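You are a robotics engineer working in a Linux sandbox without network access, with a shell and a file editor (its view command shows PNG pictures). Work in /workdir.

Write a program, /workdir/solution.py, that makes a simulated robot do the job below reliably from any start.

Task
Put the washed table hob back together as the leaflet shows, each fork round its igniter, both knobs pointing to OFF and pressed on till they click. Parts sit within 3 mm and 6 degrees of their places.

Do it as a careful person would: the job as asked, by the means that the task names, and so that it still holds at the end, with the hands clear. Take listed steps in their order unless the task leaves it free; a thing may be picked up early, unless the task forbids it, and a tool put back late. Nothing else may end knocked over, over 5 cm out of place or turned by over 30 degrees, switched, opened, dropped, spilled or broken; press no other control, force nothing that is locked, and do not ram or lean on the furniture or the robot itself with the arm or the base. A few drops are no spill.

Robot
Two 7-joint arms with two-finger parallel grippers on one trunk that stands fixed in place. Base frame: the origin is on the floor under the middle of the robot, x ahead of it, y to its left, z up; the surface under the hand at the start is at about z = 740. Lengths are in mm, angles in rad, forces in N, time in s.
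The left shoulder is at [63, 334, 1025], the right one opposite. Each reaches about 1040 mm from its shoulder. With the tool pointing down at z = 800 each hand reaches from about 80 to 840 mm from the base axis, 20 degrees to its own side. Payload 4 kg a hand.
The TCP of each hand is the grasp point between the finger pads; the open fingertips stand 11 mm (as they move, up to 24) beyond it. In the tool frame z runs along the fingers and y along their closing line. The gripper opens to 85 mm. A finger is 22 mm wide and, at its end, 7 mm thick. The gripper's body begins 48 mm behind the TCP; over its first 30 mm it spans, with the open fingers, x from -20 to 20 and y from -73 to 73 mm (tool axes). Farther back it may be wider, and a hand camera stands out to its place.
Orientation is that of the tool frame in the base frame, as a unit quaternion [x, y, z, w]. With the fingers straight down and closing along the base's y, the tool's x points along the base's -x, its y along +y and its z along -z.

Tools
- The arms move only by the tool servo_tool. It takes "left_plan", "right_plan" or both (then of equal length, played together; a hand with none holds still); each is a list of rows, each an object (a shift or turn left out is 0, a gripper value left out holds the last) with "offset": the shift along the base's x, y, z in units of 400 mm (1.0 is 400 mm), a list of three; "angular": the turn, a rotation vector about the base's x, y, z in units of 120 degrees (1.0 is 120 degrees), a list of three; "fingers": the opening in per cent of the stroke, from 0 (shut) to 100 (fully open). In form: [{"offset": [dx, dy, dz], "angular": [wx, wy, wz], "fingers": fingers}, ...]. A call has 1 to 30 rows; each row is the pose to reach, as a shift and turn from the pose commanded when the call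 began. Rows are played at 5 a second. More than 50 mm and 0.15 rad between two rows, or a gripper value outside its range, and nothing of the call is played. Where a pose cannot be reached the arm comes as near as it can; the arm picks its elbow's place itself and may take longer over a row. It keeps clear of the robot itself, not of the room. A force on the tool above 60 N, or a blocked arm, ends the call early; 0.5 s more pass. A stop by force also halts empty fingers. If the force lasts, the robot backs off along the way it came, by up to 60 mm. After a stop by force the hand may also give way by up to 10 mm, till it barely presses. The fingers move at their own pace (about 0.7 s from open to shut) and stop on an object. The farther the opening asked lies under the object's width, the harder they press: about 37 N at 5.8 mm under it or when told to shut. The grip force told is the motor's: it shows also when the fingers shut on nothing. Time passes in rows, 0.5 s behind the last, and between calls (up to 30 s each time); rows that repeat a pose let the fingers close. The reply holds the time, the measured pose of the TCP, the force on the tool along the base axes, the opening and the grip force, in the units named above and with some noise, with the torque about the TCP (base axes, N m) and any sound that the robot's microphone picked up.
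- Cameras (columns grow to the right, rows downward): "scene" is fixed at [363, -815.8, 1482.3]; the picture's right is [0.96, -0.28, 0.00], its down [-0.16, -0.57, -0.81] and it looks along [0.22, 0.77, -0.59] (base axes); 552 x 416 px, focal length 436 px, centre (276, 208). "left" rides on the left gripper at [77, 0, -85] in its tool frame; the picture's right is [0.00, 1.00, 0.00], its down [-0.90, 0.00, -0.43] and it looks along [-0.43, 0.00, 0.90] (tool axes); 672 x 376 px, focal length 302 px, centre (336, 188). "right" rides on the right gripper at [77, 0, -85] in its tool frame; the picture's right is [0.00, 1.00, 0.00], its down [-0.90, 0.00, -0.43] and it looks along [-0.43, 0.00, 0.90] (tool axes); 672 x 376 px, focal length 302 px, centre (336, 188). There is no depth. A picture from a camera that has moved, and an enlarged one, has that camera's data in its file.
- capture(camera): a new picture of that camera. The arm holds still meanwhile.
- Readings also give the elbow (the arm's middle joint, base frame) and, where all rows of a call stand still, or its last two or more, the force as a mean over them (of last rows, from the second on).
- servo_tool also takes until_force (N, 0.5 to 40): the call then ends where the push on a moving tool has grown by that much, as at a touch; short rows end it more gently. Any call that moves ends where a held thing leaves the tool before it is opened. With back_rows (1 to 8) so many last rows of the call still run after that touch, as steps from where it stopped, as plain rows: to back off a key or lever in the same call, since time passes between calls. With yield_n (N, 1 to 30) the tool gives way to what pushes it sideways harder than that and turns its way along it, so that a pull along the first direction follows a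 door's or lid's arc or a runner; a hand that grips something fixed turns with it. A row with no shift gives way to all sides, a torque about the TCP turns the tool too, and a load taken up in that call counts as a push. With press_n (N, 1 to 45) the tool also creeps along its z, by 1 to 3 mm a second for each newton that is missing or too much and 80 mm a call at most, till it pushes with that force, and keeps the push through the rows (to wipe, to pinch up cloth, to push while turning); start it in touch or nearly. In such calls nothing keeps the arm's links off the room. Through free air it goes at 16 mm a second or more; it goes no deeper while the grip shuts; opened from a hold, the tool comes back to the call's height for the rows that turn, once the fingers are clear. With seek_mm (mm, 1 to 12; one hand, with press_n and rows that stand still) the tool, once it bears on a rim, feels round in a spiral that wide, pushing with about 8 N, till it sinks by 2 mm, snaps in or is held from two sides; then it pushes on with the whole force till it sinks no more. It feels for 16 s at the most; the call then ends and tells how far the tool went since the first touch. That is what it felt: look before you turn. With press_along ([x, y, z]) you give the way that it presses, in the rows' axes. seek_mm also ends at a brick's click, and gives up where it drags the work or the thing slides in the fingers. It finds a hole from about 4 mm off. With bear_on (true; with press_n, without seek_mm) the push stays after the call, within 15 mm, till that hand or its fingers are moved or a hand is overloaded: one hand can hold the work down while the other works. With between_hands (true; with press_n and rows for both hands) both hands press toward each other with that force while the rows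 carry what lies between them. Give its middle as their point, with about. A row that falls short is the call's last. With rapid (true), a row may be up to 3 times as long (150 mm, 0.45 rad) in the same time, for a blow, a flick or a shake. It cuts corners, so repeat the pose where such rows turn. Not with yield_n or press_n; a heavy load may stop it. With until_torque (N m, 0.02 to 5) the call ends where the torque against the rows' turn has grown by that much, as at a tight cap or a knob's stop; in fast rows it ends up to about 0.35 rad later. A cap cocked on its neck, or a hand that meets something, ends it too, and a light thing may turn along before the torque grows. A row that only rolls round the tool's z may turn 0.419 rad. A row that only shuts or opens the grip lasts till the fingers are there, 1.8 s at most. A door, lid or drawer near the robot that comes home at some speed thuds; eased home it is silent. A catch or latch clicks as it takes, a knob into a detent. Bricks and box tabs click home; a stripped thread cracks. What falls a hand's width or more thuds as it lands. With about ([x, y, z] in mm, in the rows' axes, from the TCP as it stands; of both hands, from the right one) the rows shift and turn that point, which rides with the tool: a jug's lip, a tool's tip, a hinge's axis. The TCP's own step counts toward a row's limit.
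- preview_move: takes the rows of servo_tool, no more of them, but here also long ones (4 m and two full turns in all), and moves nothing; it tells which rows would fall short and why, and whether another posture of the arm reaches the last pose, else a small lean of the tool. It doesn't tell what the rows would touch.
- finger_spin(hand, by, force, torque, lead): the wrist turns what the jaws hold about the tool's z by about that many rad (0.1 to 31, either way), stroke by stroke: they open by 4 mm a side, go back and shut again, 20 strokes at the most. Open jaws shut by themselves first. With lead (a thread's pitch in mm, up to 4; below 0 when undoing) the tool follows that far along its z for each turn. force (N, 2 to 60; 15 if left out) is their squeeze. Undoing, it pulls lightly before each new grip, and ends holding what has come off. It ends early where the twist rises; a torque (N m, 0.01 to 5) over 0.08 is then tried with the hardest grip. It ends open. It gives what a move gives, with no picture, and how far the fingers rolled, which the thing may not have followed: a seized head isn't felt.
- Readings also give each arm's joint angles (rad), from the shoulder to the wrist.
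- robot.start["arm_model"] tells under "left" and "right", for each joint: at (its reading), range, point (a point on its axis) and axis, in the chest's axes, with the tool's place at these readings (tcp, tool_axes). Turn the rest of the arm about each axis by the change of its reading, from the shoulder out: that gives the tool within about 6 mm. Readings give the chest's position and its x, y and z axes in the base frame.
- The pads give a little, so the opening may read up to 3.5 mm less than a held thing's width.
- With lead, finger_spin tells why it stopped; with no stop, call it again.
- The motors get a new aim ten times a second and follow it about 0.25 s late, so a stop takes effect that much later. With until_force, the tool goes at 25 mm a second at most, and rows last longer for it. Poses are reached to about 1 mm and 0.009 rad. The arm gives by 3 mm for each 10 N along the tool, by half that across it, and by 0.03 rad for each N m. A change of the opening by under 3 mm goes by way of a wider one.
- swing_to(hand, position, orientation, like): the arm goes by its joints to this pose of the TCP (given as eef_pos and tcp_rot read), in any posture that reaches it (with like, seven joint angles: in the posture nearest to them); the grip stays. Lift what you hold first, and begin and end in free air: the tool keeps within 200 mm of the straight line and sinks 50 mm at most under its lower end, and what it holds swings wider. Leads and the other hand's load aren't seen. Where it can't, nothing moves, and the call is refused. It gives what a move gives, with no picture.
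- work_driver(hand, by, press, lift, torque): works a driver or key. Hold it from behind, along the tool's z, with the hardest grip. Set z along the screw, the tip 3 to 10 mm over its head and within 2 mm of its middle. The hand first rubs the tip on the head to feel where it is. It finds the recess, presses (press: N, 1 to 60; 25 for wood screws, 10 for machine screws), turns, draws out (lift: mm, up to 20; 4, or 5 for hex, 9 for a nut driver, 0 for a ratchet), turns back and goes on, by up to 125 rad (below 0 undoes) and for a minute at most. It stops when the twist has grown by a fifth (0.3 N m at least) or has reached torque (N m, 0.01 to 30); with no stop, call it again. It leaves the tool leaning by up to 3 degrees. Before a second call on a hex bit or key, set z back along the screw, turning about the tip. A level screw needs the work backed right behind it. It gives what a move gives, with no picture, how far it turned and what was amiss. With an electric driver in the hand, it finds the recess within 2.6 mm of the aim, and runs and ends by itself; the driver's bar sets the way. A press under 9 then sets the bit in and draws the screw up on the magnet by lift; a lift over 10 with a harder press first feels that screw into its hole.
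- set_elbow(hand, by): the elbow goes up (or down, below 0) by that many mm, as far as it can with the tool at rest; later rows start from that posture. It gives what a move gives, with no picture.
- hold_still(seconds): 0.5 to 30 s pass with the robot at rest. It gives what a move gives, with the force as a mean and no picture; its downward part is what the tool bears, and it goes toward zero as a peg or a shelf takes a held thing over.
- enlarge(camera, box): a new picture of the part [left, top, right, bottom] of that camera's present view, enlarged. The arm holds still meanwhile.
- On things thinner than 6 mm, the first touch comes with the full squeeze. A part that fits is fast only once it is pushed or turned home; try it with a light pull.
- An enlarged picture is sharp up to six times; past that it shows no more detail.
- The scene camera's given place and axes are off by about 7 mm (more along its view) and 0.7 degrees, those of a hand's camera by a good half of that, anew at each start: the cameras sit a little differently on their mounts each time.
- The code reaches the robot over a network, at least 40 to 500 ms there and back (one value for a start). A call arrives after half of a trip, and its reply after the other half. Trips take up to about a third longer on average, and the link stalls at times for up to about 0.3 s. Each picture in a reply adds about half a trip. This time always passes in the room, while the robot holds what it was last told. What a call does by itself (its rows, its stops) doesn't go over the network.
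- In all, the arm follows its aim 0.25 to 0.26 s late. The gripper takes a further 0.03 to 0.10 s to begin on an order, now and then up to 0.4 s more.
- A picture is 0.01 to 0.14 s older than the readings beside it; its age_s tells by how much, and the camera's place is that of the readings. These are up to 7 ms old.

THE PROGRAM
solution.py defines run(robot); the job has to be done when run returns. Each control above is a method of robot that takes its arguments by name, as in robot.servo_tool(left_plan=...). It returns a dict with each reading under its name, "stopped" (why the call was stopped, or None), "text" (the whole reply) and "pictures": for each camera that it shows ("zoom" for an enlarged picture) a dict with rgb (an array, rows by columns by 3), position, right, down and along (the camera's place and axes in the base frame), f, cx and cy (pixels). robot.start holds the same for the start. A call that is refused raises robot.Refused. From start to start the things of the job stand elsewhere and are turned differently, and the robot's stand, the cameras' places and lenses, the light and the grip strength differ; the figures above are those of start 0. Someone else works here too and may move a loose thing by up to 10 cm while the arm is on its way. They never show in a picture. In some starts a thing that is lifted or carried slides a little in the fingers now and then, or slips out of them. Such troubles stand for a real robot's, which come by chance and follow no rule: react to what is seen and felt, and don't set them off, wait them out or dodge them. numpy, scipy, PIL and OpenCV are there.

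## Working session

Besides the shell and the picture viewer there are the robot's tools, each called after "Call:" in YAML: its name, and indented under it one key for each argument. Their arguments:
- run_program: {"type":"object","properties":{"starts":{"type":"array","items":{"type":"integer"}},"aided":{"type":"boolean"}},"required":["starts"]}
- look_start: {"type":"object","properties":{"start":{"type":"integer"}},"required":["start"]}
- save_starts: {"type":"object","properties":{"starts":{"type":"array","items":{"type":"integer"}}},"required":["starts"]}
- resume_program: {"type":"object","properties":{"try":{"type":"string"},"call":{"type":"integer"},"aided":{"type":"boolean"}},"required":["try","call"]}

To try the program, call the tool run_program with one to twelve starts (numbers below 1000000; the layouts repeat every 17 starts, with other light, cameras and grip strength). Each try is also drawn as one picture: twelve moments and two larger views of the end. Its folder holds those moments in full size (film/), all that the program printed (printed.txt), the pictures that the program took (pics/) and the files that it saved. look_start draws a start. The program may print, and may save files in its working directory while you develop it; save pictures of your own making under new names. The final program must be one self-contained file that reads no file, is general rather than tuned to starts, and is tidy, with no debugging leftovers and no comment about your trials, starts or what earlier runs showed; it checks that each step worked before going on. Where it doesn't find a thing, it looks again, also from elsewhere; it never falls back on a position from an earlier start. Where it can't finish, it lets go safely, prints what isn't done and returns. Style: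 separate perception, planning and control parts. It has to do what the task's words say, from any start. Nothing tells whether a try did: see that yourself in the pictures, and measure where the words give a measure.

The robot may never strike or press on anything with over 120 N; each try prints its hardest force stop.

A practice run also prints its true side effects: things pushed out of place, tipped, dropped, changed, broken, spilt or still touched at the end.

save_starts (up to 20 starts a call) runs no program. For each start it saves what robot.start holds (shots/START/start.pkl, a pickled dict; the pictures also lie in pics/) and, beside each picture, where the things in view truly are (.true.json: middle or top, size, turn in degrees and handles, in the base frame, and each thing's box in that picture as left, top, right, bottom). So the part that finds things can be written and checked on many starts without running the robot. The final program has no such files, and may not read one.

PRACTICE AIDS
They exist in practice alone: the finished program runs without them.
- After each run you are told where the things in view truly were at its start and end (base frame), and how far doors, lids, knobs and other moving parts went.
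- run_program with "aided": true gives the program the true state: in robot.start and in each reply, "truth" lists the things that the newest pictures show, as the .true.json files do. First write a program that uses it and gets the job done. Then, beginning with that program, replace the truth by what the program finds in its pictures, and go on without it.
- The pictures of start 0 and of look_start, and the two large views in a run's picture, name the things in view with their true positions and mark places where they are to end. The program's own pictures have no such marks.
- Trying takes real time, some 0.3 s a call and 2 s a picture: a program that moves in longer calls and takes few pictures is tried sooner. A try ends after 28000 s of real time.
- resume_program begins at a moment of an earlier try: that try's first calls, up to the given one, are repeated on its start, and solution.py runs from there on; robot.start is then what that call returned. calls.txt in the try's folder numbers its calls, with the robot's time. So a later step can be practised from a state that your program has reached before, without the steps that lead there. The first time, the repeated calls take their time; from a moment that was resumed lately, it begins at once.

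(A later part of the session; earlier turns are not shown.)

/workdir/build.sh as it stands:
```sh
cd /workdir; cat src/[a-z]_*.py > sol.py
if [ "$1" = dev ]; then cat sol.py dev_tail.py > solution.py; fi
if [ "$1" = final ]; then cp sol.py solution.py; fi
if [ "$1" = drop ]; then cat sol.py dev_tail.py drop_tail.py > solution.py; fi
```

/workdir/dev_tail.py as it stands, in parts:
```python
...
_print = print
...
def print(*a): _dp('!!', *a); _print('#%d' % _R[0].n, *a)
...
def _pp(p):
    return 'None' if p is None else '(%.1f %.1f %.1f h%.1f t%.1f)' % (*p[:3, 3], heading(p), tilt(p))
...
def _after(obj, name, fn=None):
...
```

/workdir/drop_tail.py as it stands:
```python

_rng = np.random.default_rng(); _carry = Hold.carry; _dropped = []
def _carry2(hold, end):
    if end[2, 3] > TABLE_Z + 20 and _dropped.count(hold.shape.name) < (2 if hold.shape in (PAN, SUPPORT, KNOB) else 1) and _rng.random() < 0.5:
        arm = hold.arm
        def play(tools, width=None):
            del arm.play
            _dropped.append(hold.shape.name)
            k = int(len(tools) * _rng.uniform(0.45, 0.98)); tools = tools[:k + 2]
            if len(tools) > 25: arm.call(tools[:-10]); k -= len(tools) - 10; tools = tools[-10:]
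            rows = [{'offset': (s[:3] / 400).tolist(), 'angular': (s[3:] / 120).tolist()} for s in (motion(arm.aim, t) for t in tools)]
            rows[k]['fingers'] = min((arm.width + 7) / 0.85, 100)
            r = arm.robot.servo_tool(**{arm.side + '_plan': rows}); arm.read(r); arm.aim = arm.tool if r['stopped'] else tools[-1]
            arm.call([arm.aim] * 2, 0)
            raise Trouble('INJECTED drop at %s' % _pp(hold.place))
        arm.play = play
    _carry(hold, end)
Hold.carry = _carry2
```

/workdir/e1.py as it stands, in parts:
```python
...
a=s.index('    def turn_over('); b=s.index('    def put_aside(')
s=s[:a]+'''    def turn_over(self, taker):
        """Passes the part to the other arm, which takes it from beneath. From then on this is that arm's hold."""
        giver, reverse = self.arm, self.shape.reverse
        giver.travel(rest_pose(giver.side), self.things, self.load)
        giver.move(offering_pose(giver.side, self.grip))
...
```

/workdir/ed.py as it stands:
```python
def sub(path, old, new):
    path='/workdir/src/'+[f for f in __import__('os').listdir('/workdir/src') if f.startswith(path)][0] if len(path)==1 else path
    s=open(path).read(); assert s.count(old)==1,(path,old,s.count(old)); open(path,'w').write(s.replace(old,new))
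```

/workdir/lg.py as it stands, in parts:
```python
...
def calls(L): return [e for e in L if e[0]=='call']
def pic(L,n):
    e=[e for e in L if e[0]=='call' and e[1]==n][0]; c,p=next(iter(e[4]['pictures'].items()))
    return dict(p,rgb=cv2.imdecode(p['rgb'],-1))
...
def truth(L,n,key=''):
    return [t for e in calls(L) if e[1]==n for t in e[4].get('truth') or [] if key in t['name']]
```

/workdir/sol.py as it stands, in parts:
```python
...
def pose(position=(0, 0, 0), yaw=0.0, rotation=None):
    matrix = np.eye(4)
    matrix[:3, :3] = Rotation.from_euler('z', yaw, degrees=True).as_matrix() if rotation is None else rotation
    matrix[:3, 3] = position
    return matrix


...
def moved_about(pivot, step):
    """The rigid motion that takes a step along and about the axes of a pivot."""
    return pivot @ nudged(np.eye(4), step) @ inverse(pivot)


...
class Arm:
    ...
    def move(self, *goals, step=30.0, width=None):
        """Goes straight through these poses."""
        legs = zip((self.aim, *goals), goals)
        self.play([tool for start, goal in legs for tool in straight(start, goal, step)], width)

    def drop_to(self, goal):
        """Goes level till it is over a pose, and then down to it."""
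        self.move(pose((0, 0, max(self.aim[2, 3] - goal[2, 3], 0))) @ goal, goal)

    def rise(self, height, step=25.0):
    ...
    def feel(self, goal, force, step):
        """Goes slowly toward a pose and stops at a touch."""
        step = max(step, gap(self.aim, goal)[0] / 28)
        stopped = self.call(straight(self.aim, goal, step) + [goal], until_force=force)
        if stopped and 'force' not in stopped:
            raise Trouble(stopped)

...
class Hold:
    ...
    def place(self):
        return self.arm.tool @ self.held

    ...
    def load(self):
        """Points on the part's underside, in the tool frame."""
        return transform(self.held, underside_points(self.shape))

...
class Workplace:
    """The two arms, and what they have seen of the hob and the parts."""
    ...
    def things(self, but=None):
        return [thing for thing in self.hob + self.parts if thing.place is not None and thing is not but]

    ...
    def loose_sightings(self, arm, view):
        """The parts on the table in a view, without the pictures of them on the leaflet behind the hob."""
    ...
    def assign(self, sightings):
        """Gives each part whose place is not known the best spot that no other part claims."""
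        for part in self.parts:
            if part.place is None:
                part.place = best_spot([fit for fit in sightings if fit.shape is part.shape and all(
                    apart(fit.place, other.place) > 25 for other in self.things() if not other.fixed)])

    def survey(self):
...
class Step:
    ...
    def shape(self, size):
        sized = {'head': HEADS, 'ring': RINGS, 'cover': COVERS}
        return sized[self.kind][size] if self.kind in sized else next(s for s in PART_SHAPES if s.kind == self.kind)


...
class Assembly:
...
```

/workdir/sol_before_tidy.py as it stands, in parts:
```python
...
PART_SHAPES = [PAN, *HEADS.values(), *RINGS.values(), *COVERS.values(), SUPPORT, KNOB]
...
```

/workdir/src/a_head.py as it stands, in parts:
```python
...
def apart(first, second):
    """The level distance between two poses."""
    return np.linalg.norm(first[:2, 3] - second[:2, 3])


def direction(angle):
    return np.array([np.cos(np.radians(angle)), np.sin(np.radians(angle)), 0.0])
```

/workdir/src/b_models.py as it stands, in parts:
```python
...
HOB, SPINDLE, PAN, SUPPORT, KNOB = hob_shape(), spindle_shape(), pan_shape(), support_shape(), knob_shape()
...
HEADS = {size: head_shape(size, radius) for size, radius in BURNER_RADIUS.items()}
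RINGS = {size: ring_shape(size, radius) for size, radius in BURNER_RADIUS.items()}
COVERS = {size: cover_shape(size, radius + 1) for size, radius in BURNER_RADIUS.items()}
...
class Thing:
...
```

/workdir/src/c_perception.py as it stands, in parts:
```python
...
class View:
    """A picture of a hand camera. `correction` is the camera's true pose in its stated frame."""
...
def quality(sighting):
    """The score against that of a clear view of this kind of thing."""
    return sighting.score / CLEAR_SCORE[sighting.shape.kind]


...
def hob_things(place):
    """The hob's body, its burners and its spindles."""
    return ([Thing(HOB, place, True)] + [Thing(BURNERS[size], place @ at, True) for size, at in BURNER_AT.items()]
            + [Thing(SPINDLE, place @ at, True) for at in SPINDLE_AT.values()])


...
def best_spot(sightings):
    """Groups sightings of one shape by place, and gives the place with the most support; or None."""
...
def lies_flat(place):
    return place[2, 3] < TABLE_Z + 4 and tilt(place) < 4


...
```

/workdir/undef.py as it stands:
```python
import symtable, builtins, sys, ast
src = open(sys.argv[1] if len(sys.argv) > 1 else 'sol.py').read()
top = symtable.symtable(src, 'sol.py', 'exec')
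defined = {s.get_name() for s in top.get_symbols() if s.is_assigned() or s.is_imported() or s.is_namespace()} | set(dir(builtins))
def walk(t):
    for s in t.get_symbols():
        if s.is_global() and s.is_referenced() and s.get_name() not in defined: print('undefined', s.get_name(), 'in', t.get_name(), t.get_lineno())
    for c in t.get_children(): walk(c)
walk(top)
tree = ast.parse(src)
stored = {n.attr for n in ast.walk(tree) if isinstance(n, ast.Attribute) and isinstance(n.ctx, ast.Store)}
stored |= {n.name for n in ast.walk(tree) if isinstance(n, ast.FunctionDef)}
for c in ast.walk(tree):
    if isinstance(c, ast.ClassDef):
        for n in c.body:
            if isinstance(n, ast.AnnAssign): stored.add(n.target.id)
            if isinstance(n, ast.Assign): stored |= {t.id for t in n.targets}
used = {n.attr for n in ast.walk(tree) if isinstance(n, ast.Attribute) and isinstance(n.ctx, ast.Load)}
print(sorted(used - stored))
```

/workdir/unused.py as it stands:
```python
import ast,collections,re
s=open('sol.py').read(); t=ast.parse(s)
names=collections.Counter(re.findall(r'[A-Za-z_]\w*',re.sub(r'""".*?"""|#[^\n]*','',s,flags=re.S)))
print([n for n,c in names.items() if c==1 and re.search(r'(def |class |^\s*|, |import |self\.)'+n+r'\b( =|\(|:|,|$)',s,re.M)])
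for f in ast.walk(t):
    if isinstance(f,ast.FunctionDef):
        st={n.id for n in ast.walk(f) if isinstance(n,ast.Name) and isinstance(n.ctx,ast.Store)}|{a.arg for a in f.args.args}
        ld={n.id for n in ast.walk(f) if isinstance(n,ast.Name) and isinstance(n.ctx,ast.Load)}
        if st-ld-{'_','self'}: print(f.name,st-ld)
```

```bash
cd /workdir && diff src_flip1/f_job.py src/f_job.py; diff src_flip1/e_control.py src/e_control.py
```

```text
5,9c5,14
< # Views of the whole table: the arm, the camera's place, and the tool's lean. The first four are always taken.
< OVERVIEWS = [('left', (560, 380, 1160), 0), ('left', (620, 380, 1160), 28),
<              ('right', (560, -180, 1160), 0), ('right', (620, -180, 1160), 28),
<              ('left', (620, 130, 1160), 28), ('left', (560, 100, 1130), 0),
<              ('left', (620, 540, 1130), 20), ('right', (620, -50, 1130), 28)]
---
> def camera_at(eye, yaw, lean):
>     """The tool pose that brings the hand camera to a point."""
>     return hand_pose(eye, yaw, lean) @ pose(-CAMERA_MOUNT[:3, 3])
> 
> 
> # Arms and tool poses for views of the whole table. The first four are always taken.
> OVERVIEWS = [('left', camera_at((560, 380, 1160), 0, 0)), ('left', camera_at((620, 380, 1160), 0, 28)),
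>              ('right', camera_at((560, -180, 1160), 0, 0)), ('right', camera_at((620, -180, 1160), 0, 28)),
>              ('left', camera_at((620, 130, 1160), 0, 28)), ('left', camera_at((560, 100, 1130), 0, 0)),
>              ('left', camera_at((620, 540, 1130), 0, 20)), ('right', camera_at((620, -50, 1130), 0, 28))]
16,20d20
< def camera_at(eye, yaw, lean):
<     """The tool pose that brings the hand camera to a point."""
<     return hand_pose(eye, yaw, lean) @ pose(-CAMERA_MOUNT[:3, 3])
< 
< 
81c81
<         for number, (side, eye, lean) in enumerate(OVERVIEWS):
---
>         for number, (side, tool) in enumerate(OVERVIEWS):
83,85c83,87
<                 self.arms[side].views.append(self.look_from(side, camera_at(eye, 0, lean)))
<                 found = find_hob(self.arms[side].views[-1])
<                 self.hob = self.hob or ([] if found is None else hob_things(found))
---
>                 view = self.look_from(side, tool)
>                 self.arms[side].views.append(view)
>                 found = None if self.hob else find_hob(view)
>                 if found is not None:
>                     self.hob = hob_things(found)
88c90,91
<         self.assign([fit for arm in self.arms.values() for view in arm.views for fit in self.loose_sightings(arm, view)])
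---
>         self.assign([fit for arm in self.arms.values() for view in arm.views
>                      for fit in self.loose_sightings(arm, view)])
95a99
>         """Calibrates an arm's camera on near views of the hob, and checks in them which way round the hob stands."""
101c105,106
<                 arm.views.append(self.look_from(arm.side, camera_at((x - back, y + shift + aside, z), yaw + turn, lean)))
---
>                 tool = camera_at((x - back, y + shift + aside, z), yaw + turn, lean)
>                 arm.views.append(self.look_from(arm.side, tool))
103a109,111
>                 hob = self.hob[0].place
>                 half_turn = moved_about(hob, np.r_[0, 0, 0, 0, 0, 180])
>                 self.hob = hob_things(likeliest_shift(arm.views, self.hob[1:3], [np.eye(4), half_turn]) @ hob)
118a127,137
>     def follow_hob(self):
>         """Looks whether the hob still stands where it did. If it was moved, so was all that is seated on it."""
>         hob, fixed = self.hob[0].place, [thing for thing in self.things() if thing.fixed]
>         views = [self.look_from(*look) for look in self.near_looks(hob[:3, 3])[:3]]
>         shifts = [found @ inverse(hob) for found in map(find_hob, views)
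>                   if found is not None and np.any(gap(found, hob) > (2.5, 1))]
>         if shifts:
>             shift = likeliest_shift(views, fixed, [np.eye(4), *shifts])
>             for thing in fixed:
>                 thing.place = shift @ thing.place
> 
123c142
<         for number, (side, tool) in enumerate(looks + [(side, camera_at(eye, 0, lean)) for side, eye, lean in OVERVIEWS]):
---
>         for number, (side, tool) in enumerate(looks + OVERVIEWS):
167c186
< MOST_GOES = 50
---
> MOST_GOES = 50              # at parts and at reviews, before the job is given up
230a250,251
>         if quality(fit) < 0.45 and fit.cover > 0.4:
>             raise Trouble(f'the {base.shape.name} is not where it was')
309a331,332
>         if self.shaken:
>             self.site.follow_hob()
337c360
<         """Follows the leaflet. Parts that have come to lie askew or overturned are first set right, from the top down."""
---
>         """Follows the leaflet. Parts that have come to lie askew or overturned are first set right, topmost first."""
11c11,12
<         self.robot, self.side, self.both = robot, side, both
---
>         self.robot, self.side = robot, side
>         self.both = both                # the two arms by their sides
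17,18c18,19
<         self.correction = np.eye(4)
<         self.views = [self.view(robot.start['pictures'][side])]
---
>         self.correction = np.eye(4)     # how the camera really sits on its mount
>         self.views = [self.view(robot.start['pictures'][side])]     # kept till the camera is calibrated
152c153,154
<         lift = lift_needed(np.array([goal, hover]), np.vstack([self.load, hand_points(self.arm.width)]), self.things, 12)
---
>         points = np.vstack([self.load, hand_points(self.arm.width)])
>         lift = lift_needed(np.array([goal, hover]), points, self.things, 12)
200c202,203
<         grip, goal = taking_over(reverse, self.place @ nudged(np.eye(4), np.r_[0, 0, reverse.height, 180, 0, 0]), giver.tool)
---
>         half_turn = nudged(np.eye(4), np.r_[0, 0, reverse.height, 180, 0, 0])
>         grip, goal = taking_over(reverse, self.place @ half_turn, giver.tool)
```

```bash
cd /workdir && python3 - <<'E'
from ed import sub
sub('f', """        sized = {'head': HEADS, 'ring': RINGS, 'cover': COVERS}
        return sized[self.kind][size] if self.kind in sized else next(s for s in PART_SHAPES if s.kind == self.kind)
""", """        shapes = PAN, HEADS[size], RINGS[size], COVERS[size], SUPPORT, KNOB
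        return next(shape for shape in shapes if shape.kind == self.kind)
""")
E
sh build.sh; python3 undef.py | head -3 | cut -c1-100
ls runs | tail -5; for s in 3 5 6 7; do python3 - <<E
import json,glob
for f in glob.glob('shots/$s/pics/*scene*.true.json')+glob.glob('shots/$s/*scene*.true.json'):
    d=json.load(open(f)); 
    L=d if isinstance(d,list) else d.get('things',d)
    print($s,[t for t in L if 'hob' == t.get('name','')[-3:]][:1])
E
done; python3 - <<'E'
import pickle
for s in (3,5,6,7):
    d=pickle.load(open(f'/workdir/shots/{s}/start.pkl','rb')); print(s,d['left_eef_pos'],d['right_eef_pos'])
E
```

```text
['BORDER_CONSTANT', 'BORDER_REPLICATE', 'CV_32F', 'GaussianBlur', 'INTER_LINEAR', 'Refused', 'Sobel'
031_start58
031_start59
031_start60
031_start61
031_start62
3 [{'name': 'table hob', 'centre': [702.0, 163.0, 780.0], 'size': [400.0, 270.0, 80.0], 'yaw': -88.0, 'tilt': 0, 'foot_top_z': [740.0, 820.0], 'box': [195, 83, 346, 210]}]
5 [{'name': 'table hob', 'centre': [663.0, 118.0, 780.0], 'size': [400.0, 270.0, 80.0], 'yaw': -87.0, 'tilt': 0, 'foot_top_z': [740.0, 820.0], 'box': [184, 140, 315, 233]}]
6 [{'name': 'table hob', 'centre': [634.0, 94.0, 780.0], 'size': [400.0, 270.0, 80.0], 'yaw': -94.0, 'tilt': 0, 'foot_top_z': [740.0, 820.0], 'box': [185, 105, 355, 217]}]
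7 [{'name': 'table hob', 'centre': [693.0, 199.0, 780.0], 'size': [400.0, 270.0, 80.0], 'yaw': -91.0, 'tilt': 0, 'foot_top_z': [740.0, 820.0], 'box': [229, 130, 369, 218]}]
3 [459.7, 289.3, 1021.2] [521.1, -153.1, 1005.3]
5 [473.8, 266.0, 1033.2] [426.3, -172.4, 1107.6]
6 [490.1, 234.3, 1068.6] [503.5, -205.3, 1034.4]
7 [468.4, 275.8, 1024.0] [532.9, -106.3, 1016.2]
```

```bash
cd /workdir && cat > x_test_tail.py <<'E'

_MODE = [None]; _cnt = [0]
_run2 = run
def run(robot):
    y = [t for t in robot.start['truth'] if t['name'] == 'table hob'][0]['centre'][1]
    _MODE[0] = 'flip' if abs(y - 163) < 6 else 'grips' if abs(y - 118) < 6 else 'late'
    _cnt[0] = 0; _print('mode', _MODE[0])
    _run2(robot)
_find_hob = find_hob
def find_hob(view):
    r = _find_hob(view)
    if r is not None and _MODE[0] == 'flip' and _cnt[0] == 0:
        _cnt[0] = 1; return r @ pose(yaw=180)
    return r
_grips = grips
def grips(shape):
    g = _grips(shape)
    if _MODE[0] == 'grips':
        if shape is SUPPORT: return g[-2:]
        if shape is KNOB or shape.kind == 'head' and not shape.overturned: return [x for x in g if x.cost >= 25]
    return g
_attempt = Assembly.attempt
def _attempt2(job, part, step=None, size=None):
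    due = {'flip': 'ring', 'late': 'support'}.get(_MODE[0])
    if step and step.kind == due and _cnt[0] < 2:
        _cnt[0] = 2
        shift = moved_about(job.site.hob[0].place, np.r_[-25, 35, 0, 0, 0, 5] if _MODE[0] == 'flip' else np.r_[6, -7, 0, 0, 0, 0])
        for t in job.site.things():
            if t.fixed: t.place = shift @ t.place
        print('belief shifted')
    return _attempt(job, part, step, size)
Assembly.attempt = _attempt2
_after(Workplace, 'follow_hob', lambda r, site: print('   follow_hob', _pp(site.hob[0].place)))
E
sh build.sh; cat sol.py dev_tail.py x_test_tail.py > solution.py; python3 undef.py solution.py | head -3 | cut -c1-100; python3 -c "import solution"
```

```text
['BORDER_CONSTANT', 'BORDER_REPLICATE', 'CV_32F', 'GaussianBlur', 'INTER_LINEAR', 'Sobel', 'T', 'abs
```

Call:
run_program:
  starts: [3,5,6]
  aided: true

```text
start 3: the program ran to its end; ended at 531 s after 273 calls; force stops 0; side effects: none; picture: runs/032_start3/film.png
truly, at the start (base frame, mm): table hob middle [702.0, 163.0, 780.0], turned -88.0 degrees; drip pan middle [497.0, 605.0, 745.0], turned 104.0 degrees; large burner head middle [420.0, 450.0, 751.0], turned 118.0 degrees; large flame ring middle [347.0, 246.0, 745.0], turned 158.0 degrees; large flame cover middle [443.0, 103.0, 747.0], turned 110.0 degrees; pan support middle [776.0, 566.0, 770.0], turned -22.0 degrees; drip pan middle [496.0, -313.0, 745.0], turned 102.0 degrees; small burner head middle [391.0, -44.0, 751.0], turned 62.0 degrees; small flame ring middle [513.0, 9.0, 745.0], turned 62.0 degrees; small flame cover middle [489.0, 303.0, 747.0], turned 101.0 degrees; pan support middle [858.0, -200.0, 770.0], turned -172.0 degrees; hob knob middle [605.0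, 408.0, 754.0], turned 85.0 degrees; hob knob middle [484.0, -96.0, 754.0], turned -135.0 degrees
truly, at the end (base frame, mm): table hob middle [702.0, 163.0, 780.0], turned -88.0 degrees; drip pan middle [717.0, 266.0, 795.0], turned 61.0 degrees; large burner head middle [711.0, 266.0, 808.0], turned -88.0 degrees; large flame ring middle [716.0, 266.0, 821.0], turned -164.0 degrees; large flame cover middle [717.0, 265.0, 828.0], turned 171.0 degrees; pan support middle [717.0, 266.0, 820.0], turned -89.0 degrees; drip pan middle [723.0, 62.0, 795.0], turned 121.0 degrees; small burner head middle [714.0, 62.0, 808.0], turned -89.0 degrees; small flame cover middle [721.0, 62.0, 828.0], turned 133.0 degrees; pan support middle [722.0, 62.0, 820.0], turned -179.0 degrees; hob knob middle [601.0, 120.0, 806.0], turned -89.0 degrees; hob knob middle [598.0, 200.0, 806.0], turned -89.0 degrees
mode flip
#38    search drip pan (497.4 605.3 740.0 h-0.0 t0.0)
#42    search pan support (775.5 566.1 740.0 h23.3 t0.0)
#104 belief shifted
#118 large flame ring: the large burner head is not where it was
#122    search large flame ring (360.2 179.4 740.0 h-7.4 t0.0)
#128    follow_hob (718.4 163.6 740.0 h1.2 t0.0)
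#273 The hob is put together.
#273 robot 531s real 535s

start 5: the program ran to its end; ended at 512 s after 292 calls; force stops 0; side effects: none; picture: runs/032_start5/film.png
truly, at the start (base frame, mm): table hob middle [663.0, 118.0, 780.0], turned -87.0 degrees; drip pan middle [479.0, 490.0, 745.0], turned -180.0 degrees; large burner head middle [361.0, 277.0, 751.0], turned -81.0 degrees; large flame ring middle [452.0, 290.0, 745.0], turned -75.0 degrees; large flame cover middle [428.0, 151.0, 747.0], turned -119.0 degrees; pan support middle [699.0, 534.0, 770.0], turned -42.0 degrees; drip pan middle [405.0, -320.0, 745.0], turned 51.0 degrees; small burner head middle [428.0, 18.0, 751.0], turned -37.0 degrees; small flame ring middle [732.0, -159.0, 745.0], turned -52.0 degrees; small flame cover middle [450.0, -141.0, 747.0], turned -76.0 degrees; pan support middle [763.0, -323.0, 770.0], turned -83.0 degrees; hob knob middle [330.0, 200.0, 754.0], turned 6.0 degrees; hob knob middle [341.0, 96.0, 754.0], turned -111.0 degrees
truly, at the end (base frame, mm): table hob middle [663.0, 118.0, 780.0], turned -87.0 degrees; drip pan middle [676.0, 220.0, 795.0], turned 154.0 degrees; large burner head middle [670.0, 220.0, 808.0], turned -88.0 degrees; large flame ring middle [677.0, 220.0, 821.0], turned -103.0 degrees; large flame cover middle [677.0, 220.0, 828.0], turned -102.0 degrees; pan support middle [676.0, 220.0, 820.0], turned -87.0 degrees; drip pan middle [685.0, 16.0, 795.0], turned 78.0 degrees; small burner head middle [677.0, 16.0, 808.0], turned -87.0 degrees; small flame cover middle [686.0, 16.0, 828.0], turned -44.0 degrees; pan support middle [685.0, 16.0, 820.0], turned 3.0 degrees; hob knob middle [559.0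, 153.0, 806.0], turned -88.0 degrees; hob knob middle [563.0, 73.0, 806.0], turned -87.0 degrees
mode grips
#62 drip pan: stopped in row 12 (right hand): the held thing left the tool; the commanded pose is now the measured one
#66    search drip pan (588.0 -185.1 740.0 h0.0 t0.0)
#72    follow_hob (681.0 117.9 740.0 h2.6 t0.0)
#145 small flame ring: the fingers met something on the way down
#149    search small flame ring (732.2 -159.3 740.0 h7.6 t0.0)
#155    follow_hob (681.0 117.9 740.0 h2.6 t0.0)
#230    search pan support (694.1 -284.5 740.0 h-33.3 t0.0)
#292 The hob is put together.
#292 robot 512s real 561s

start 6: the program ran to its end; ended at 520 s after 302 calls; force stops 0; side effects: none; picture: runs/032_start6/film.png
truly, at the start (base frame, mm): table hob middle [634.0, 94.0, 780.0], turned -94.0 degrees; drip pan middle [518.0, 514.0, 745.0], turned -91.0 degrees; large burner head middle [353.0, 367.0, 751.0], turned -125.0 degrees; large flame ring middle [388.0, 200.0, 745.0], turned -59.0 degrees; large flame cover middle [287.0, 83.0, 747.0], turned -169.0 degrees; pan support middle [702.0, 434.0, 770.0], turned 90.0 degrees; drip pan middle [380.0, -194.0, 745.0], turned 92.0 degrees; small burner head middle [439.0, 4.0, 751.0], turned 169.0 degrees; small flame ring middle [389.0, 115.0, 745.0], turned -1.0 degrees; small flame cover middle [346.0, -44.0, 747.0], turned -88.0 degrees; pan support middle [833.0, -260.0, 770.0], turned -77.0 degrees; hob knob middle [439.0, 355.0, 754.0], turned 81.0 degrees; hob knob middle [593.0, -212.0, 754.0], turned -5.0 degrees
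truly, at the end (base frame, mm): table hob middle [634.0, 94.0, 780.0], turned -94.0 degrees; drip pan middle [658.0, 195.0, 795.0], turned -125.0 degrees; large burner head middle [652.0, 196.0, 808.0], turned -93.0 degrees; large flame ring middle [657.0, 195.0, 821.0], turned -34.0 degrees; large flame cover middle [658.0, 195.0, 828.0], turned -97.0 degrees; pan support middle [658.0, 196.0, 820.0], turned -4.0 degrees; drip pan middle [645.0, -9.0, 795.0], turned 105.0 degrees; small burner head middle [636.0, -8.0, 808.0], turned -93.0 degrees; small flame cover middle [645.0, -8.0, 828.0], turned -121.0 degrees; pan support middle [645.0, -9.0, 820.0], turned -4.0 degrees; hob knob middle [529.0, 61.0, 806.0], turned -94.0 degrees; hob knob middle [534.0, 141.0, 806.0], turned -94.0 degrees
mode late
#58 drip pan: the fingers met something on the way down
#62    search drip pan (470.6 -221.1 740.0 h0.0 t0.0)
#68    follow_hob (651.6 93.4 740.0 h-3.5 t0.0)
#188 belief shifted
#204 pan support: the drip pan is not where it was
#208    search pan support (580.4 440.4 740.0 h0.9 t0.0)
#214    follow_hob (651.0 92.9 740.0 h-4.1 t0.0)
#302 The hob is put together.
#302 robot 520s real 537s
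```

```bash
cd /workdir && grep -n -A14 -B8 "fingers met" runs/032_start5/dev.txt | cut -c1-170; cat lg.py | head -50; sed -n 135,150p runs/032_start5/calls.txt | cut -c1-200
```

```text
102-   #137 inspect    locate   large flame ring  q0.94 c0.95 d[0.1 -0.0 0.0] r[0.0 0.0 -0.2] (676.6 220.0 816.0 h-27.6 t0.0)
103-   #137 inspect    refine   large flame ring  q0.96 c0.90 d[-0.3 0.2 -0.6] r[0.7 0.4 -0.1] (676.3 220.3 815.4 h-27.8 t0.8)
104-      misfit inspect [ 0.3  0.   0.  -0. ]
105-      misfit inspect [ 0.18  0.   -0.12  0.19]
106-   => inspect large flame ring True
107-   #141 confirm    locate   small flame ring  q1.10 c1.00 d[-1.2 2.1 0.0] r[0.0 0.0 1.2] (732.2 -159.2 740.0 h7.6 t0.0)
108-   #141 confirm    locate   overturned small flame ring q0.64 c1.00 d[0.6 1.6 0.0] r[0.0 0.0 -0.0] (734.0 -159.7 740.0 h6.4 t0.0)
109-261s small flame ring right last=True cost 1.6 lean 10 from az14 d691 tw-7 to az29 d712 tw-6
110:!! small flame ring: the fingers met something on the way down
111-!!    search small flame ring (732.2 -159.3 740.0 h7.6 t0.0)
112-      misfit  [ 69.85   0.   -34.55  21.71]
113-   #155 follow_hob refine   table hob         q0.32 c0.79 d[2.5 1.2 0.0] r[0.0 0.0 0.3] (683.8 118.5 740.0 h-177.6 t0.0)
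114-   #155 follow_hob refine   table hob         q0.59 c0.89 d[-0.4 0.3 0.0] r[0.0 0.0 -0.0] (680.9 117.5 740.0 h-177.9 t0.0)
115-   #155 follow_hob refine   table hob         q0.39 c0.51 d[-0.5 -0.2 0.0] r[0.0 0.0 -0.8] (690.5 -92.2 740.0 h2.5 t0.0)
116-   #155 follow_hob refine   table hob         q0.44 c0.84 d[0.5 2.8 0.0] r[0.0 0.0 0.4] (691.5 -89.2 740.0 h3.6 t0.0)
117-   #155 follow_hob refine   table hob         q0.39 c0.52 d[9.7 2.2 0.0] r[0.0 0.0 4.8] (690.2 -87.6 740.0 h2.4 t0.0)
118-   #155 follow_hob refine   table hob         q0.42 c0.80 d[0.8 0.5 0.0] r[0.0 0.0 0.5] (681.3 -89.3 740.0 h-1.9 t0.0)
119-   #155 follow_hob refine   table hob         q0.78 c0.77 d[-0.0 1.3 0.0] r[0.0 0.0 0.6] (681.2 118.6 740.0 h2.7 t0.0)
120-   #155 follow_hob refine   table hob         q0.65 c0.87 d[0.1 0.4 0.0] r[0.0 0.0 0.4] (681.3 117.6 740.0 h2.5 t0.0)
121-   #155 follow_hob refine   table hob         q0.05 c0.52 d[6.8 -4.8 0.0] r[0.0 0.0 -1.0] (694.0 323.2 740.0 h173.9 t0.0)
122-   #155 follow_hob refine   table hob         q0.20 c0.70 d[-0.3 -1.7 0.0] r[0.0 0.0 -0.3] (686.9 326.3 740.0 h174.5 t0.0)
123-   #155 follow_hob refine   table hob         q0.18 c0.45 d[-20.5 -2.1 0.0] r[0.0 0.0 -6.8] (670.5 -94.1 740.0 h176.4 t0.0)
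124-   #155 follow_hob refine   table hob         q0.11 c0.44 d[3.8 -2.3 0.0] r[0.0 0.0 1.5] (684.3 -92.0 740.0 h179.0 t0.0)
import pickle,glob,cv2,numpy as np
from sol import *
PART_SHAPES=[PAN,*HEADS.values(),*RINGS.values(),*COVERS.values(),SUPPORT,KNOB]
def load(run):
    return pickle.load(open(sorted(glob.glob('runs/%s*/log.pkl'%run),key=len)[0],'rb'))
def calls(L): return [e for e in L if e[0]=='call']
def pic(L,n):
    e=[e for e in L if e[0]=='call' and e[1]==n][0]; c,p=next(iter(e[4]['pictures'].items()))
    return dict(p,rgb=cv2.imdecode(p['rgb'],-1))
def fits(L,n=None): return [e for e in L if e[0]=='fit' and (n is None or e[1]==n)]
def view(L,n,old=False):
    f=fits(L,n)[0]; return View(pic(L,n),f[7],f[8],f[9])
def toolof(r,side): return pose(r[side+'_eef_pos'],rotation=Rotation.from_quat(r[side+'_tcp_rot']).as_matrix())
def views(L,lo,hi):
    return {e[1]:(View(pic(L,e[1]),e[3],e[4],e[5]),e[6]) for e in L if e[0]=='view' and lo<=e[1]<=hi}
def truth(L,n,key=''):
    return [t for e in calls(L) if e[1]==n for t in e[4].get('truth') or [] if key in t['name']]
135 250.0 s servo_tool
136 251.4 s servo_tool
137 251.6 s capture
138 255.0 s servo_tool
139 256.9 s swing_to
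140 260.7 s servo_tool
141 260.8 s capture
142 262.9 s servo_tool
143 263.6 s servo_tool
144 264.8 s servo_tool
145 266.2 s servo_tool
146 269.8 s servo_tool
147 270.6 s swing_to
148 275.3 s servo_tool
149 275.4 s capture
150 280.0 s servo_tool
```

```bash
cd /workdir && python3 - <<'E'
from lg import *
L=load('032_start5')
for e in calls(L):
    if 140<=e[1]<=146:
        r=e[4]; print(e[1],e[2],{k:v for k,v in e[3].items() if not k.endswith('plan')},len(e[3].get('right_plan',[])),r.get('right_eef_pos'),r.get('right_force'),r.get('right_torque'),r.get('right_grip_width'),r.get('right_joint angles'),r.get('stopped'))
        if 'right_plan' in e[3]: print('   last row',np.round(np.array(e[3]['right_plan'][-1]['offset'])*400,1))
for n in (141,149,153,200,220,225,229):
    print(n,[(t['name'],t['centre']) for t in truth(L,n) if 'support' in t['name'] or 'small flame ring' in t['name']])
cv2.imwrite('v/a.png',pic(L,141)['rgb'][:,:,::-1])
E
```

```text
140 servo_tool {} 16 [729.1, -160.0, 815.7] [-0.3, -0.3, -0.5] [-0.03, -0.01, -0.01] 64.5 [0.201, 1.002, -0.138, 1.009, 0.175, 0.969, -0.239] None
   last row [ 380.5  318.5 -176.4]
141 capture {'camera': 'right'} 0 None None None None None None
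142 servo_tool {} 4 [729.3, -155.8, 785.1] [-2.8, 2.6, 6.4] [-0.35, -0.07, -0.08] 66.7 [0.211, 1.042, -0.131, 1.03, 0.183, 0.906, -0.234] None
   last row [ -1.2   2.  -34. ]
143 servo_tool {'until_force': 3.5} 7 [729.2, -157.4, 784.6] [0.7, 0.9, -0.3] [-0.01, -0.03, 0.0] 64.3 [0.208, 1.04, -0.133, 1.035, 0.183, 0.901, -0.23] stopped in row 1 (right hand): the force on the tool changed by as much as was asked; the commanded pose now lies on the row's line, as far along as the tool got
   last row [  0.   0. -15.]
144 servo_tool {} 2 [729.0, -158.4, 785.0] [1.2, 0.8, -0.5] [0.01, -0.03, -0.02] 76.1 [0.201, 1.042, -0.138, 1.031, 0.178, 0.908, -0.223] None
   last row [0. 0. 0.]
145 servo_tool {} 4 [729.2, -159.1, 831.8] [-0.5, -0.6, 0.4] [0.02, 0.0, -0.01] 76.1 [0.197, 0.984, -0.143, 0.997, 0.169, 0.998, -0.211] None
   last row [-0.1  0.1 47. ]
146 servo_tool {} 15 [349.9, -481.5, 990.6] [-0.6, 0.7, 0.2] [0.01, -0.01, 0.02] 85.3 [-0.49, 0.115, 0.0, 1.927, -0.005, 1.105, 0.051] None
   last row [-379.1 -322.7  158.4]
141 [('pan support', [699.0, 534.0, 770.0]), ('small flame ring', [732.0, -159.0, 745.0]), ('pan support', [682.0, -273.0, 770.0])]
149 [('pan support', [699.0, 534.0, 770.0]), ('small flame ring', [732.0, -159.0, 745.0]), ('pan support', [694.0, -284.0, 770.0])]
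153 [('pan support', [699.0, 534.0, 770.0]), ('small flame ring', [732.0, -159.0, 745.0]), ('pan support', [694.0, -284.0, 770.0])]
200 [('pan support', [699.0, 534.0, 770.0]), ('small flame ring', [686.0, 16.0, 821.0]), ('pan support', [694.0, -284.0, 770.0])]
220 [('pan support', [677.0, 220.0, 820.0]), ('small flame ring', [686.0, 16.0, 821.0]), ('pan support', [694.0, -284.0, 770.0])]
225 [('pan support', [676.0, 220.0, 820.0]), ('small flame ring', [686.0, 16.0, 821.0]), ('pan support', [694.0, -284.0, 770.0])]
229 [('pan support', [676.0, 220.0, 820.0]), ('pan support', [694.0, -284.0, 770.0])]
```

View /workdir/v/a.png

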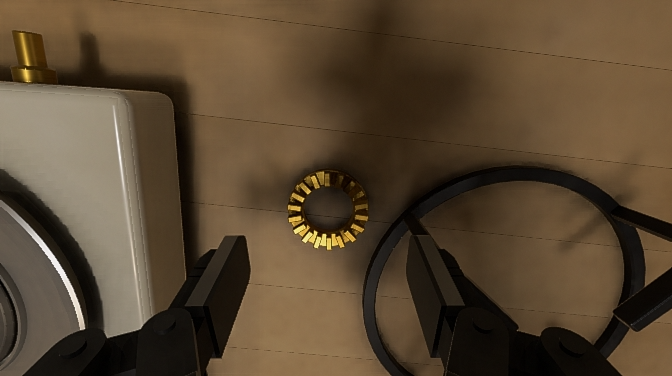

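```bash
cd /workdir && python3 - <<'E'
from ed import sub
sub('e', '''        """Goes level till it is over a pose, and then down to it."""
        self.move(pose((0, 0, max(self.aim[2, 3] - goal[2, 3], 0))) @ goal, goal)
''', '''        """Goes level till it is over a pose, and then down to it, or to a touch."""
        self.move(pose((0, 0, max(self.aim[2, 3] - goal[2, 3], 0))) @ goal)
        self.feel(goal, 8, 5)
''')
sub('f', '''        """Gives each part whose place is not known the best spot that no other part claims."""
        for part in self.parts:
            if part.place is None:
                part.place = best_spot([fit for fit in sightings if fit.shape is part.shape and all(
                    apart(fit.place, other.place) > 25 for other in self.things() if not other.fixed)])
''', '''        """Gives each part on the table the best spot that no other claims; near its last one, unless it is missing."""
        for part in self.parts:
            if part.place is None or lies_flat(part.place):
                claimed = [other.place for other in self.things(part) if not other.fixed]
                spot = best_spot([fit for fit in sightings if fit.shape is part.shape
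                                  and (part.place is None or apart(fit.place, part.place) < 130)
                                  and all(apart(fit.place, place) > 25 for place in claimed)])
                part.place = part.place if spot is None else spot
''')
E
sh build.sh; cat > t42.py <<'E'
from lg import *
import sys, time
names={'pan':'drip pan'}
for run in ('032_start5','032_start3','032_start6','030_start37','030_start39'):
    L=load(run)
    hob=[t for e in calls(L) for t in e[4].get('truth') or [] if t['name']=='table hob'][0]
    H=pose(np.r_[np.array(hob['centre'][:2])+17.7*direction(hob['yaw']+90)[:2],740],hob['yaw']+90)
    site=Workplace.__new__(Workplace); site.hob=hob_things(H); site.parts=[Thing(s) for s in PART_SHAPES]
    for e in L:
        if e[0]=='view' and e[1]>45 and e[3][2,3]>900:
            v=View(pic(L,e[1]),e[3],e[4],e[5]); arm=type('A',(),{'table':e[6]})
            T=truth(L,e[1]); out=[]
            for f in site.loose_sightings(arm,v):
                if quality(f)*f.cover>0.75:
                    d=[np.linalg.norm(f.place[:2,3]-t['centre'][:2]) for t in T if t['name']==f.shape.name]
                    out.append('%s%s %.0f'%('BAD ' if min(d,default=99)>9 else '',f.shape.name,min(d,default=99)))
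            print(run,e[1],out,flush=True)
E
timeout 550 python3 t42.py
```

```text
032_start5 66 ['drip pan 0', 'small flame cover 0', 'small flame ring 0']
032_start5 68 ['drip pan 1', 'small flame ring 0']
032_start5 70 ['drip pan 1', 'small flame ring 1']
032_start5 72 ['hob knob 1', 'large flame ring 1', 'hob knob 2', 'large flame cover 1', 'drip pan 1']
032_start5 74 []
032_start5 76 ['pan support 1', 'large flame cover 1', 'hob knob 0', 'large burner head 5']
032_start5 149 ['pan support 1', 'small flame ring 0']
032_start5 151 ['small flame ring 1']
032_start5 153 ['small flame ring 0']
032_start5 155 ['hob knob 2', 'large flame cover 1', 'small flame ring 2']
032_start5 157 []
032_start5 159 ['pan support 0', 'large flame cover 1', 'hob knob 0', 'small flame cover 2']
032_start5 161 ['small flame ring 1']
032_start5 163 ['pan support 2', 'small flame ring 0']
032_start5 211 ['pan support 0']
032_start5 217 []
032_start5 224 []
032_start5 228 ['pan support 1']
032_start5 230 ['pan support 1']
032_start5 234 ['pan support 1']
032_start5 240 []
032_start5 246 []
032_start5 276 []
032_start5 278 []
032_start5 280 []
032_start5 282 []
032_start5 284 []
032_start5 286 []
032_start5 288 []
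032_start5 290 []
032_start3 122 ['large flame cover 0', 'hob knob 1', 'small flame cover 0', 'large flame ring 1']
032_start3 124 ['hob knob 0']
032_start3 126 ['hob knob 1', 'hob knob 0', 'small flame cover 1', 'small flame ring 1', 'large flame ring 1']
032_start3 128 []
032_start3 130 ['pan support 1']
032_start3 132 ['pan support 0']
032_start3 134 []
032_start3 136 []
032_start3 195 ['pan support 1']
032_start3 201 []
032_start3 207 []
032_start3 211 ['pan support 1']
032_start3 217 []
032_start3 223 []
032_start3 257 []
032_start3 259 []
032_start3 261 []
032_start3 263 []
032_start3 265 []
032_start3 267 []
032_start3 269 []
032_start3 271 []
032_start6 62 ['drip pan 1', 'hob knob 1', 'small flame cover 1']
032_start6 64 ['hob knob 1']
032_start6 66 ['drip pan 1', 'pan support 1', 'hob knob 1', 'small flame ring 1', 'hob knob 1', 'large flame cover 2', 'large flame ring 1']
032_start6 68 ['hob knob 1']
032_start6 70 ['pan support 0']
032_start6 72 ['pan support 0', 'hob knob 0', 'large flame ring 0']
032_start6 192 ['pan support 0']
032_start6 198 []
032_start6 208 ['pan support 1', 'hob knob 0']
032_start6 210 ['hob knob 0']
032_start6 212 ['hob knob 0', 'hob knob 0']
032_start6 214 ['hob knob 1']
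032_start6 216 []
032_start6 218 ['hob knob 0']
032_start6 220 ['hob knob 0']
032_start6 222 ['hob knob 1']
032_start6 224 []
032_start6 230 []
032_start6 236 []
032_start6 240 ['pan support 1']
032_start6 246 []
032_start6 252 []
032_start6 286 []
032_start6 288 []
032_start6 290 []
032_start6 292 []
032_start6 294 []
032_start6 296 []
032_start6 298 []
032_start6 300 []
030_start37 70 []
030_start37 95 ['BAD hob knob 99']
030_start37 120 ['BAD hob knob 99']
030_start37 182 []
030_start37 248 ['BAD hob knob 99']
030_start37 289 ['small flame cover 0', 'hob knob 1', 'BAD large burner head 239']
030_start37 298 ['hob knob 1']
030_start37 314 ['pan support 0']
030_start37 316 ['pan support 1']
030_start37 318 []
030_start37 320 []
030_start37 333 ['hob knob 1', 'large flame cover 1']
030_start37 335 ['pan support 1']
030_start37 337 ['pan support 1']
030_start37 339 []
030_start37 341 []
030_start37 368 ['small flame cover 0']
030_start37 370 ['pan support 1']
030_start37 372 ['pan support 1']
030_start37 374 []
030_start37 376 []
030_start37 393 ['pan support 0']
030_start37 399 []
030_start37 405 []
030_start37 409 ['pan support 1']
030_start37 415 []
030_start37 421 []
030_start37 447 []
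030_start37 458 []
030_start37 474 []
030_start37 476 []
030_start37 478 []
030_start37 480 []
030_start37 482 ['hob knob 0']
030_start37 484 ['hob knob 0']
030_start37 502 []
030_start37 504 []
030_start37 506 []
030_start37 508 []
030_start37 510 []
030_start37 512 []
030_start37 514 []
030_start37 516 []
030_start39 51 ['large flame cover 1']
030_start39 76 ['small flame cover 1']
030_start39 101 []
030_start39 124 []
030_start39 142 ['small flame cover 0', 'hob knob 0', 'BAD small burner head 9', 'large flame ring 0']
030_start39 144 ['small flame cover 0', 'large flame cover 0', 'BAD small burner head 9', 'large flame ring 0']
030_start39 202 ['large burner head 6', 'large flame cover 1', 'hob knob 1', 'large flame ring 0']
030_start39 204 []
030_start39 206 ['pan support 0', 'large flame cover 1', 'hob knob 0', 'large burner head 7']
030_start39 208 ['small flame ring 0', 'small flame cover 0']
030_start39 210 ['small flame ring 0', 'small flame cover 0']
030_start39 241 []
030_start39 279 ['small flame cover 1']
030_start39 356 []
030_start39 362 ['hob knob 0']
030_start39 368 ['hob knob 0']
030_start39 372 ['pan support 1']
030_start39 378 []
030_start39 386 []
030_start39 410 []
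030_start39 412 []
030_start39 421 []
030_start39 437 []
030_start39 439 ['hob knob 0']
030_start39 441 []
030_start39 443 []
030_start39 445 ['hob knob 1']
030_start39 447 ['hob knob 0']
030_start39 463 []
030_start39 465 []
030_start39 467 []
030_start39 469 []
030_start39 471 []
030_start39 473 []
030_start39 475 []
030_start39 477 []
```

```bash
cd /workdir && sh build.sh final && python3 undef.py solution.py | grep undefined; python3 unused.py; awk 'length>120' solution.py | wc -l; wc -l solution.py; python3 -c "import solution"; rm -rf src_v2; cp -r src src_v2
```

```text
['__post_init__', 'set', 'break', 'run']
0
1687 solution.py
```

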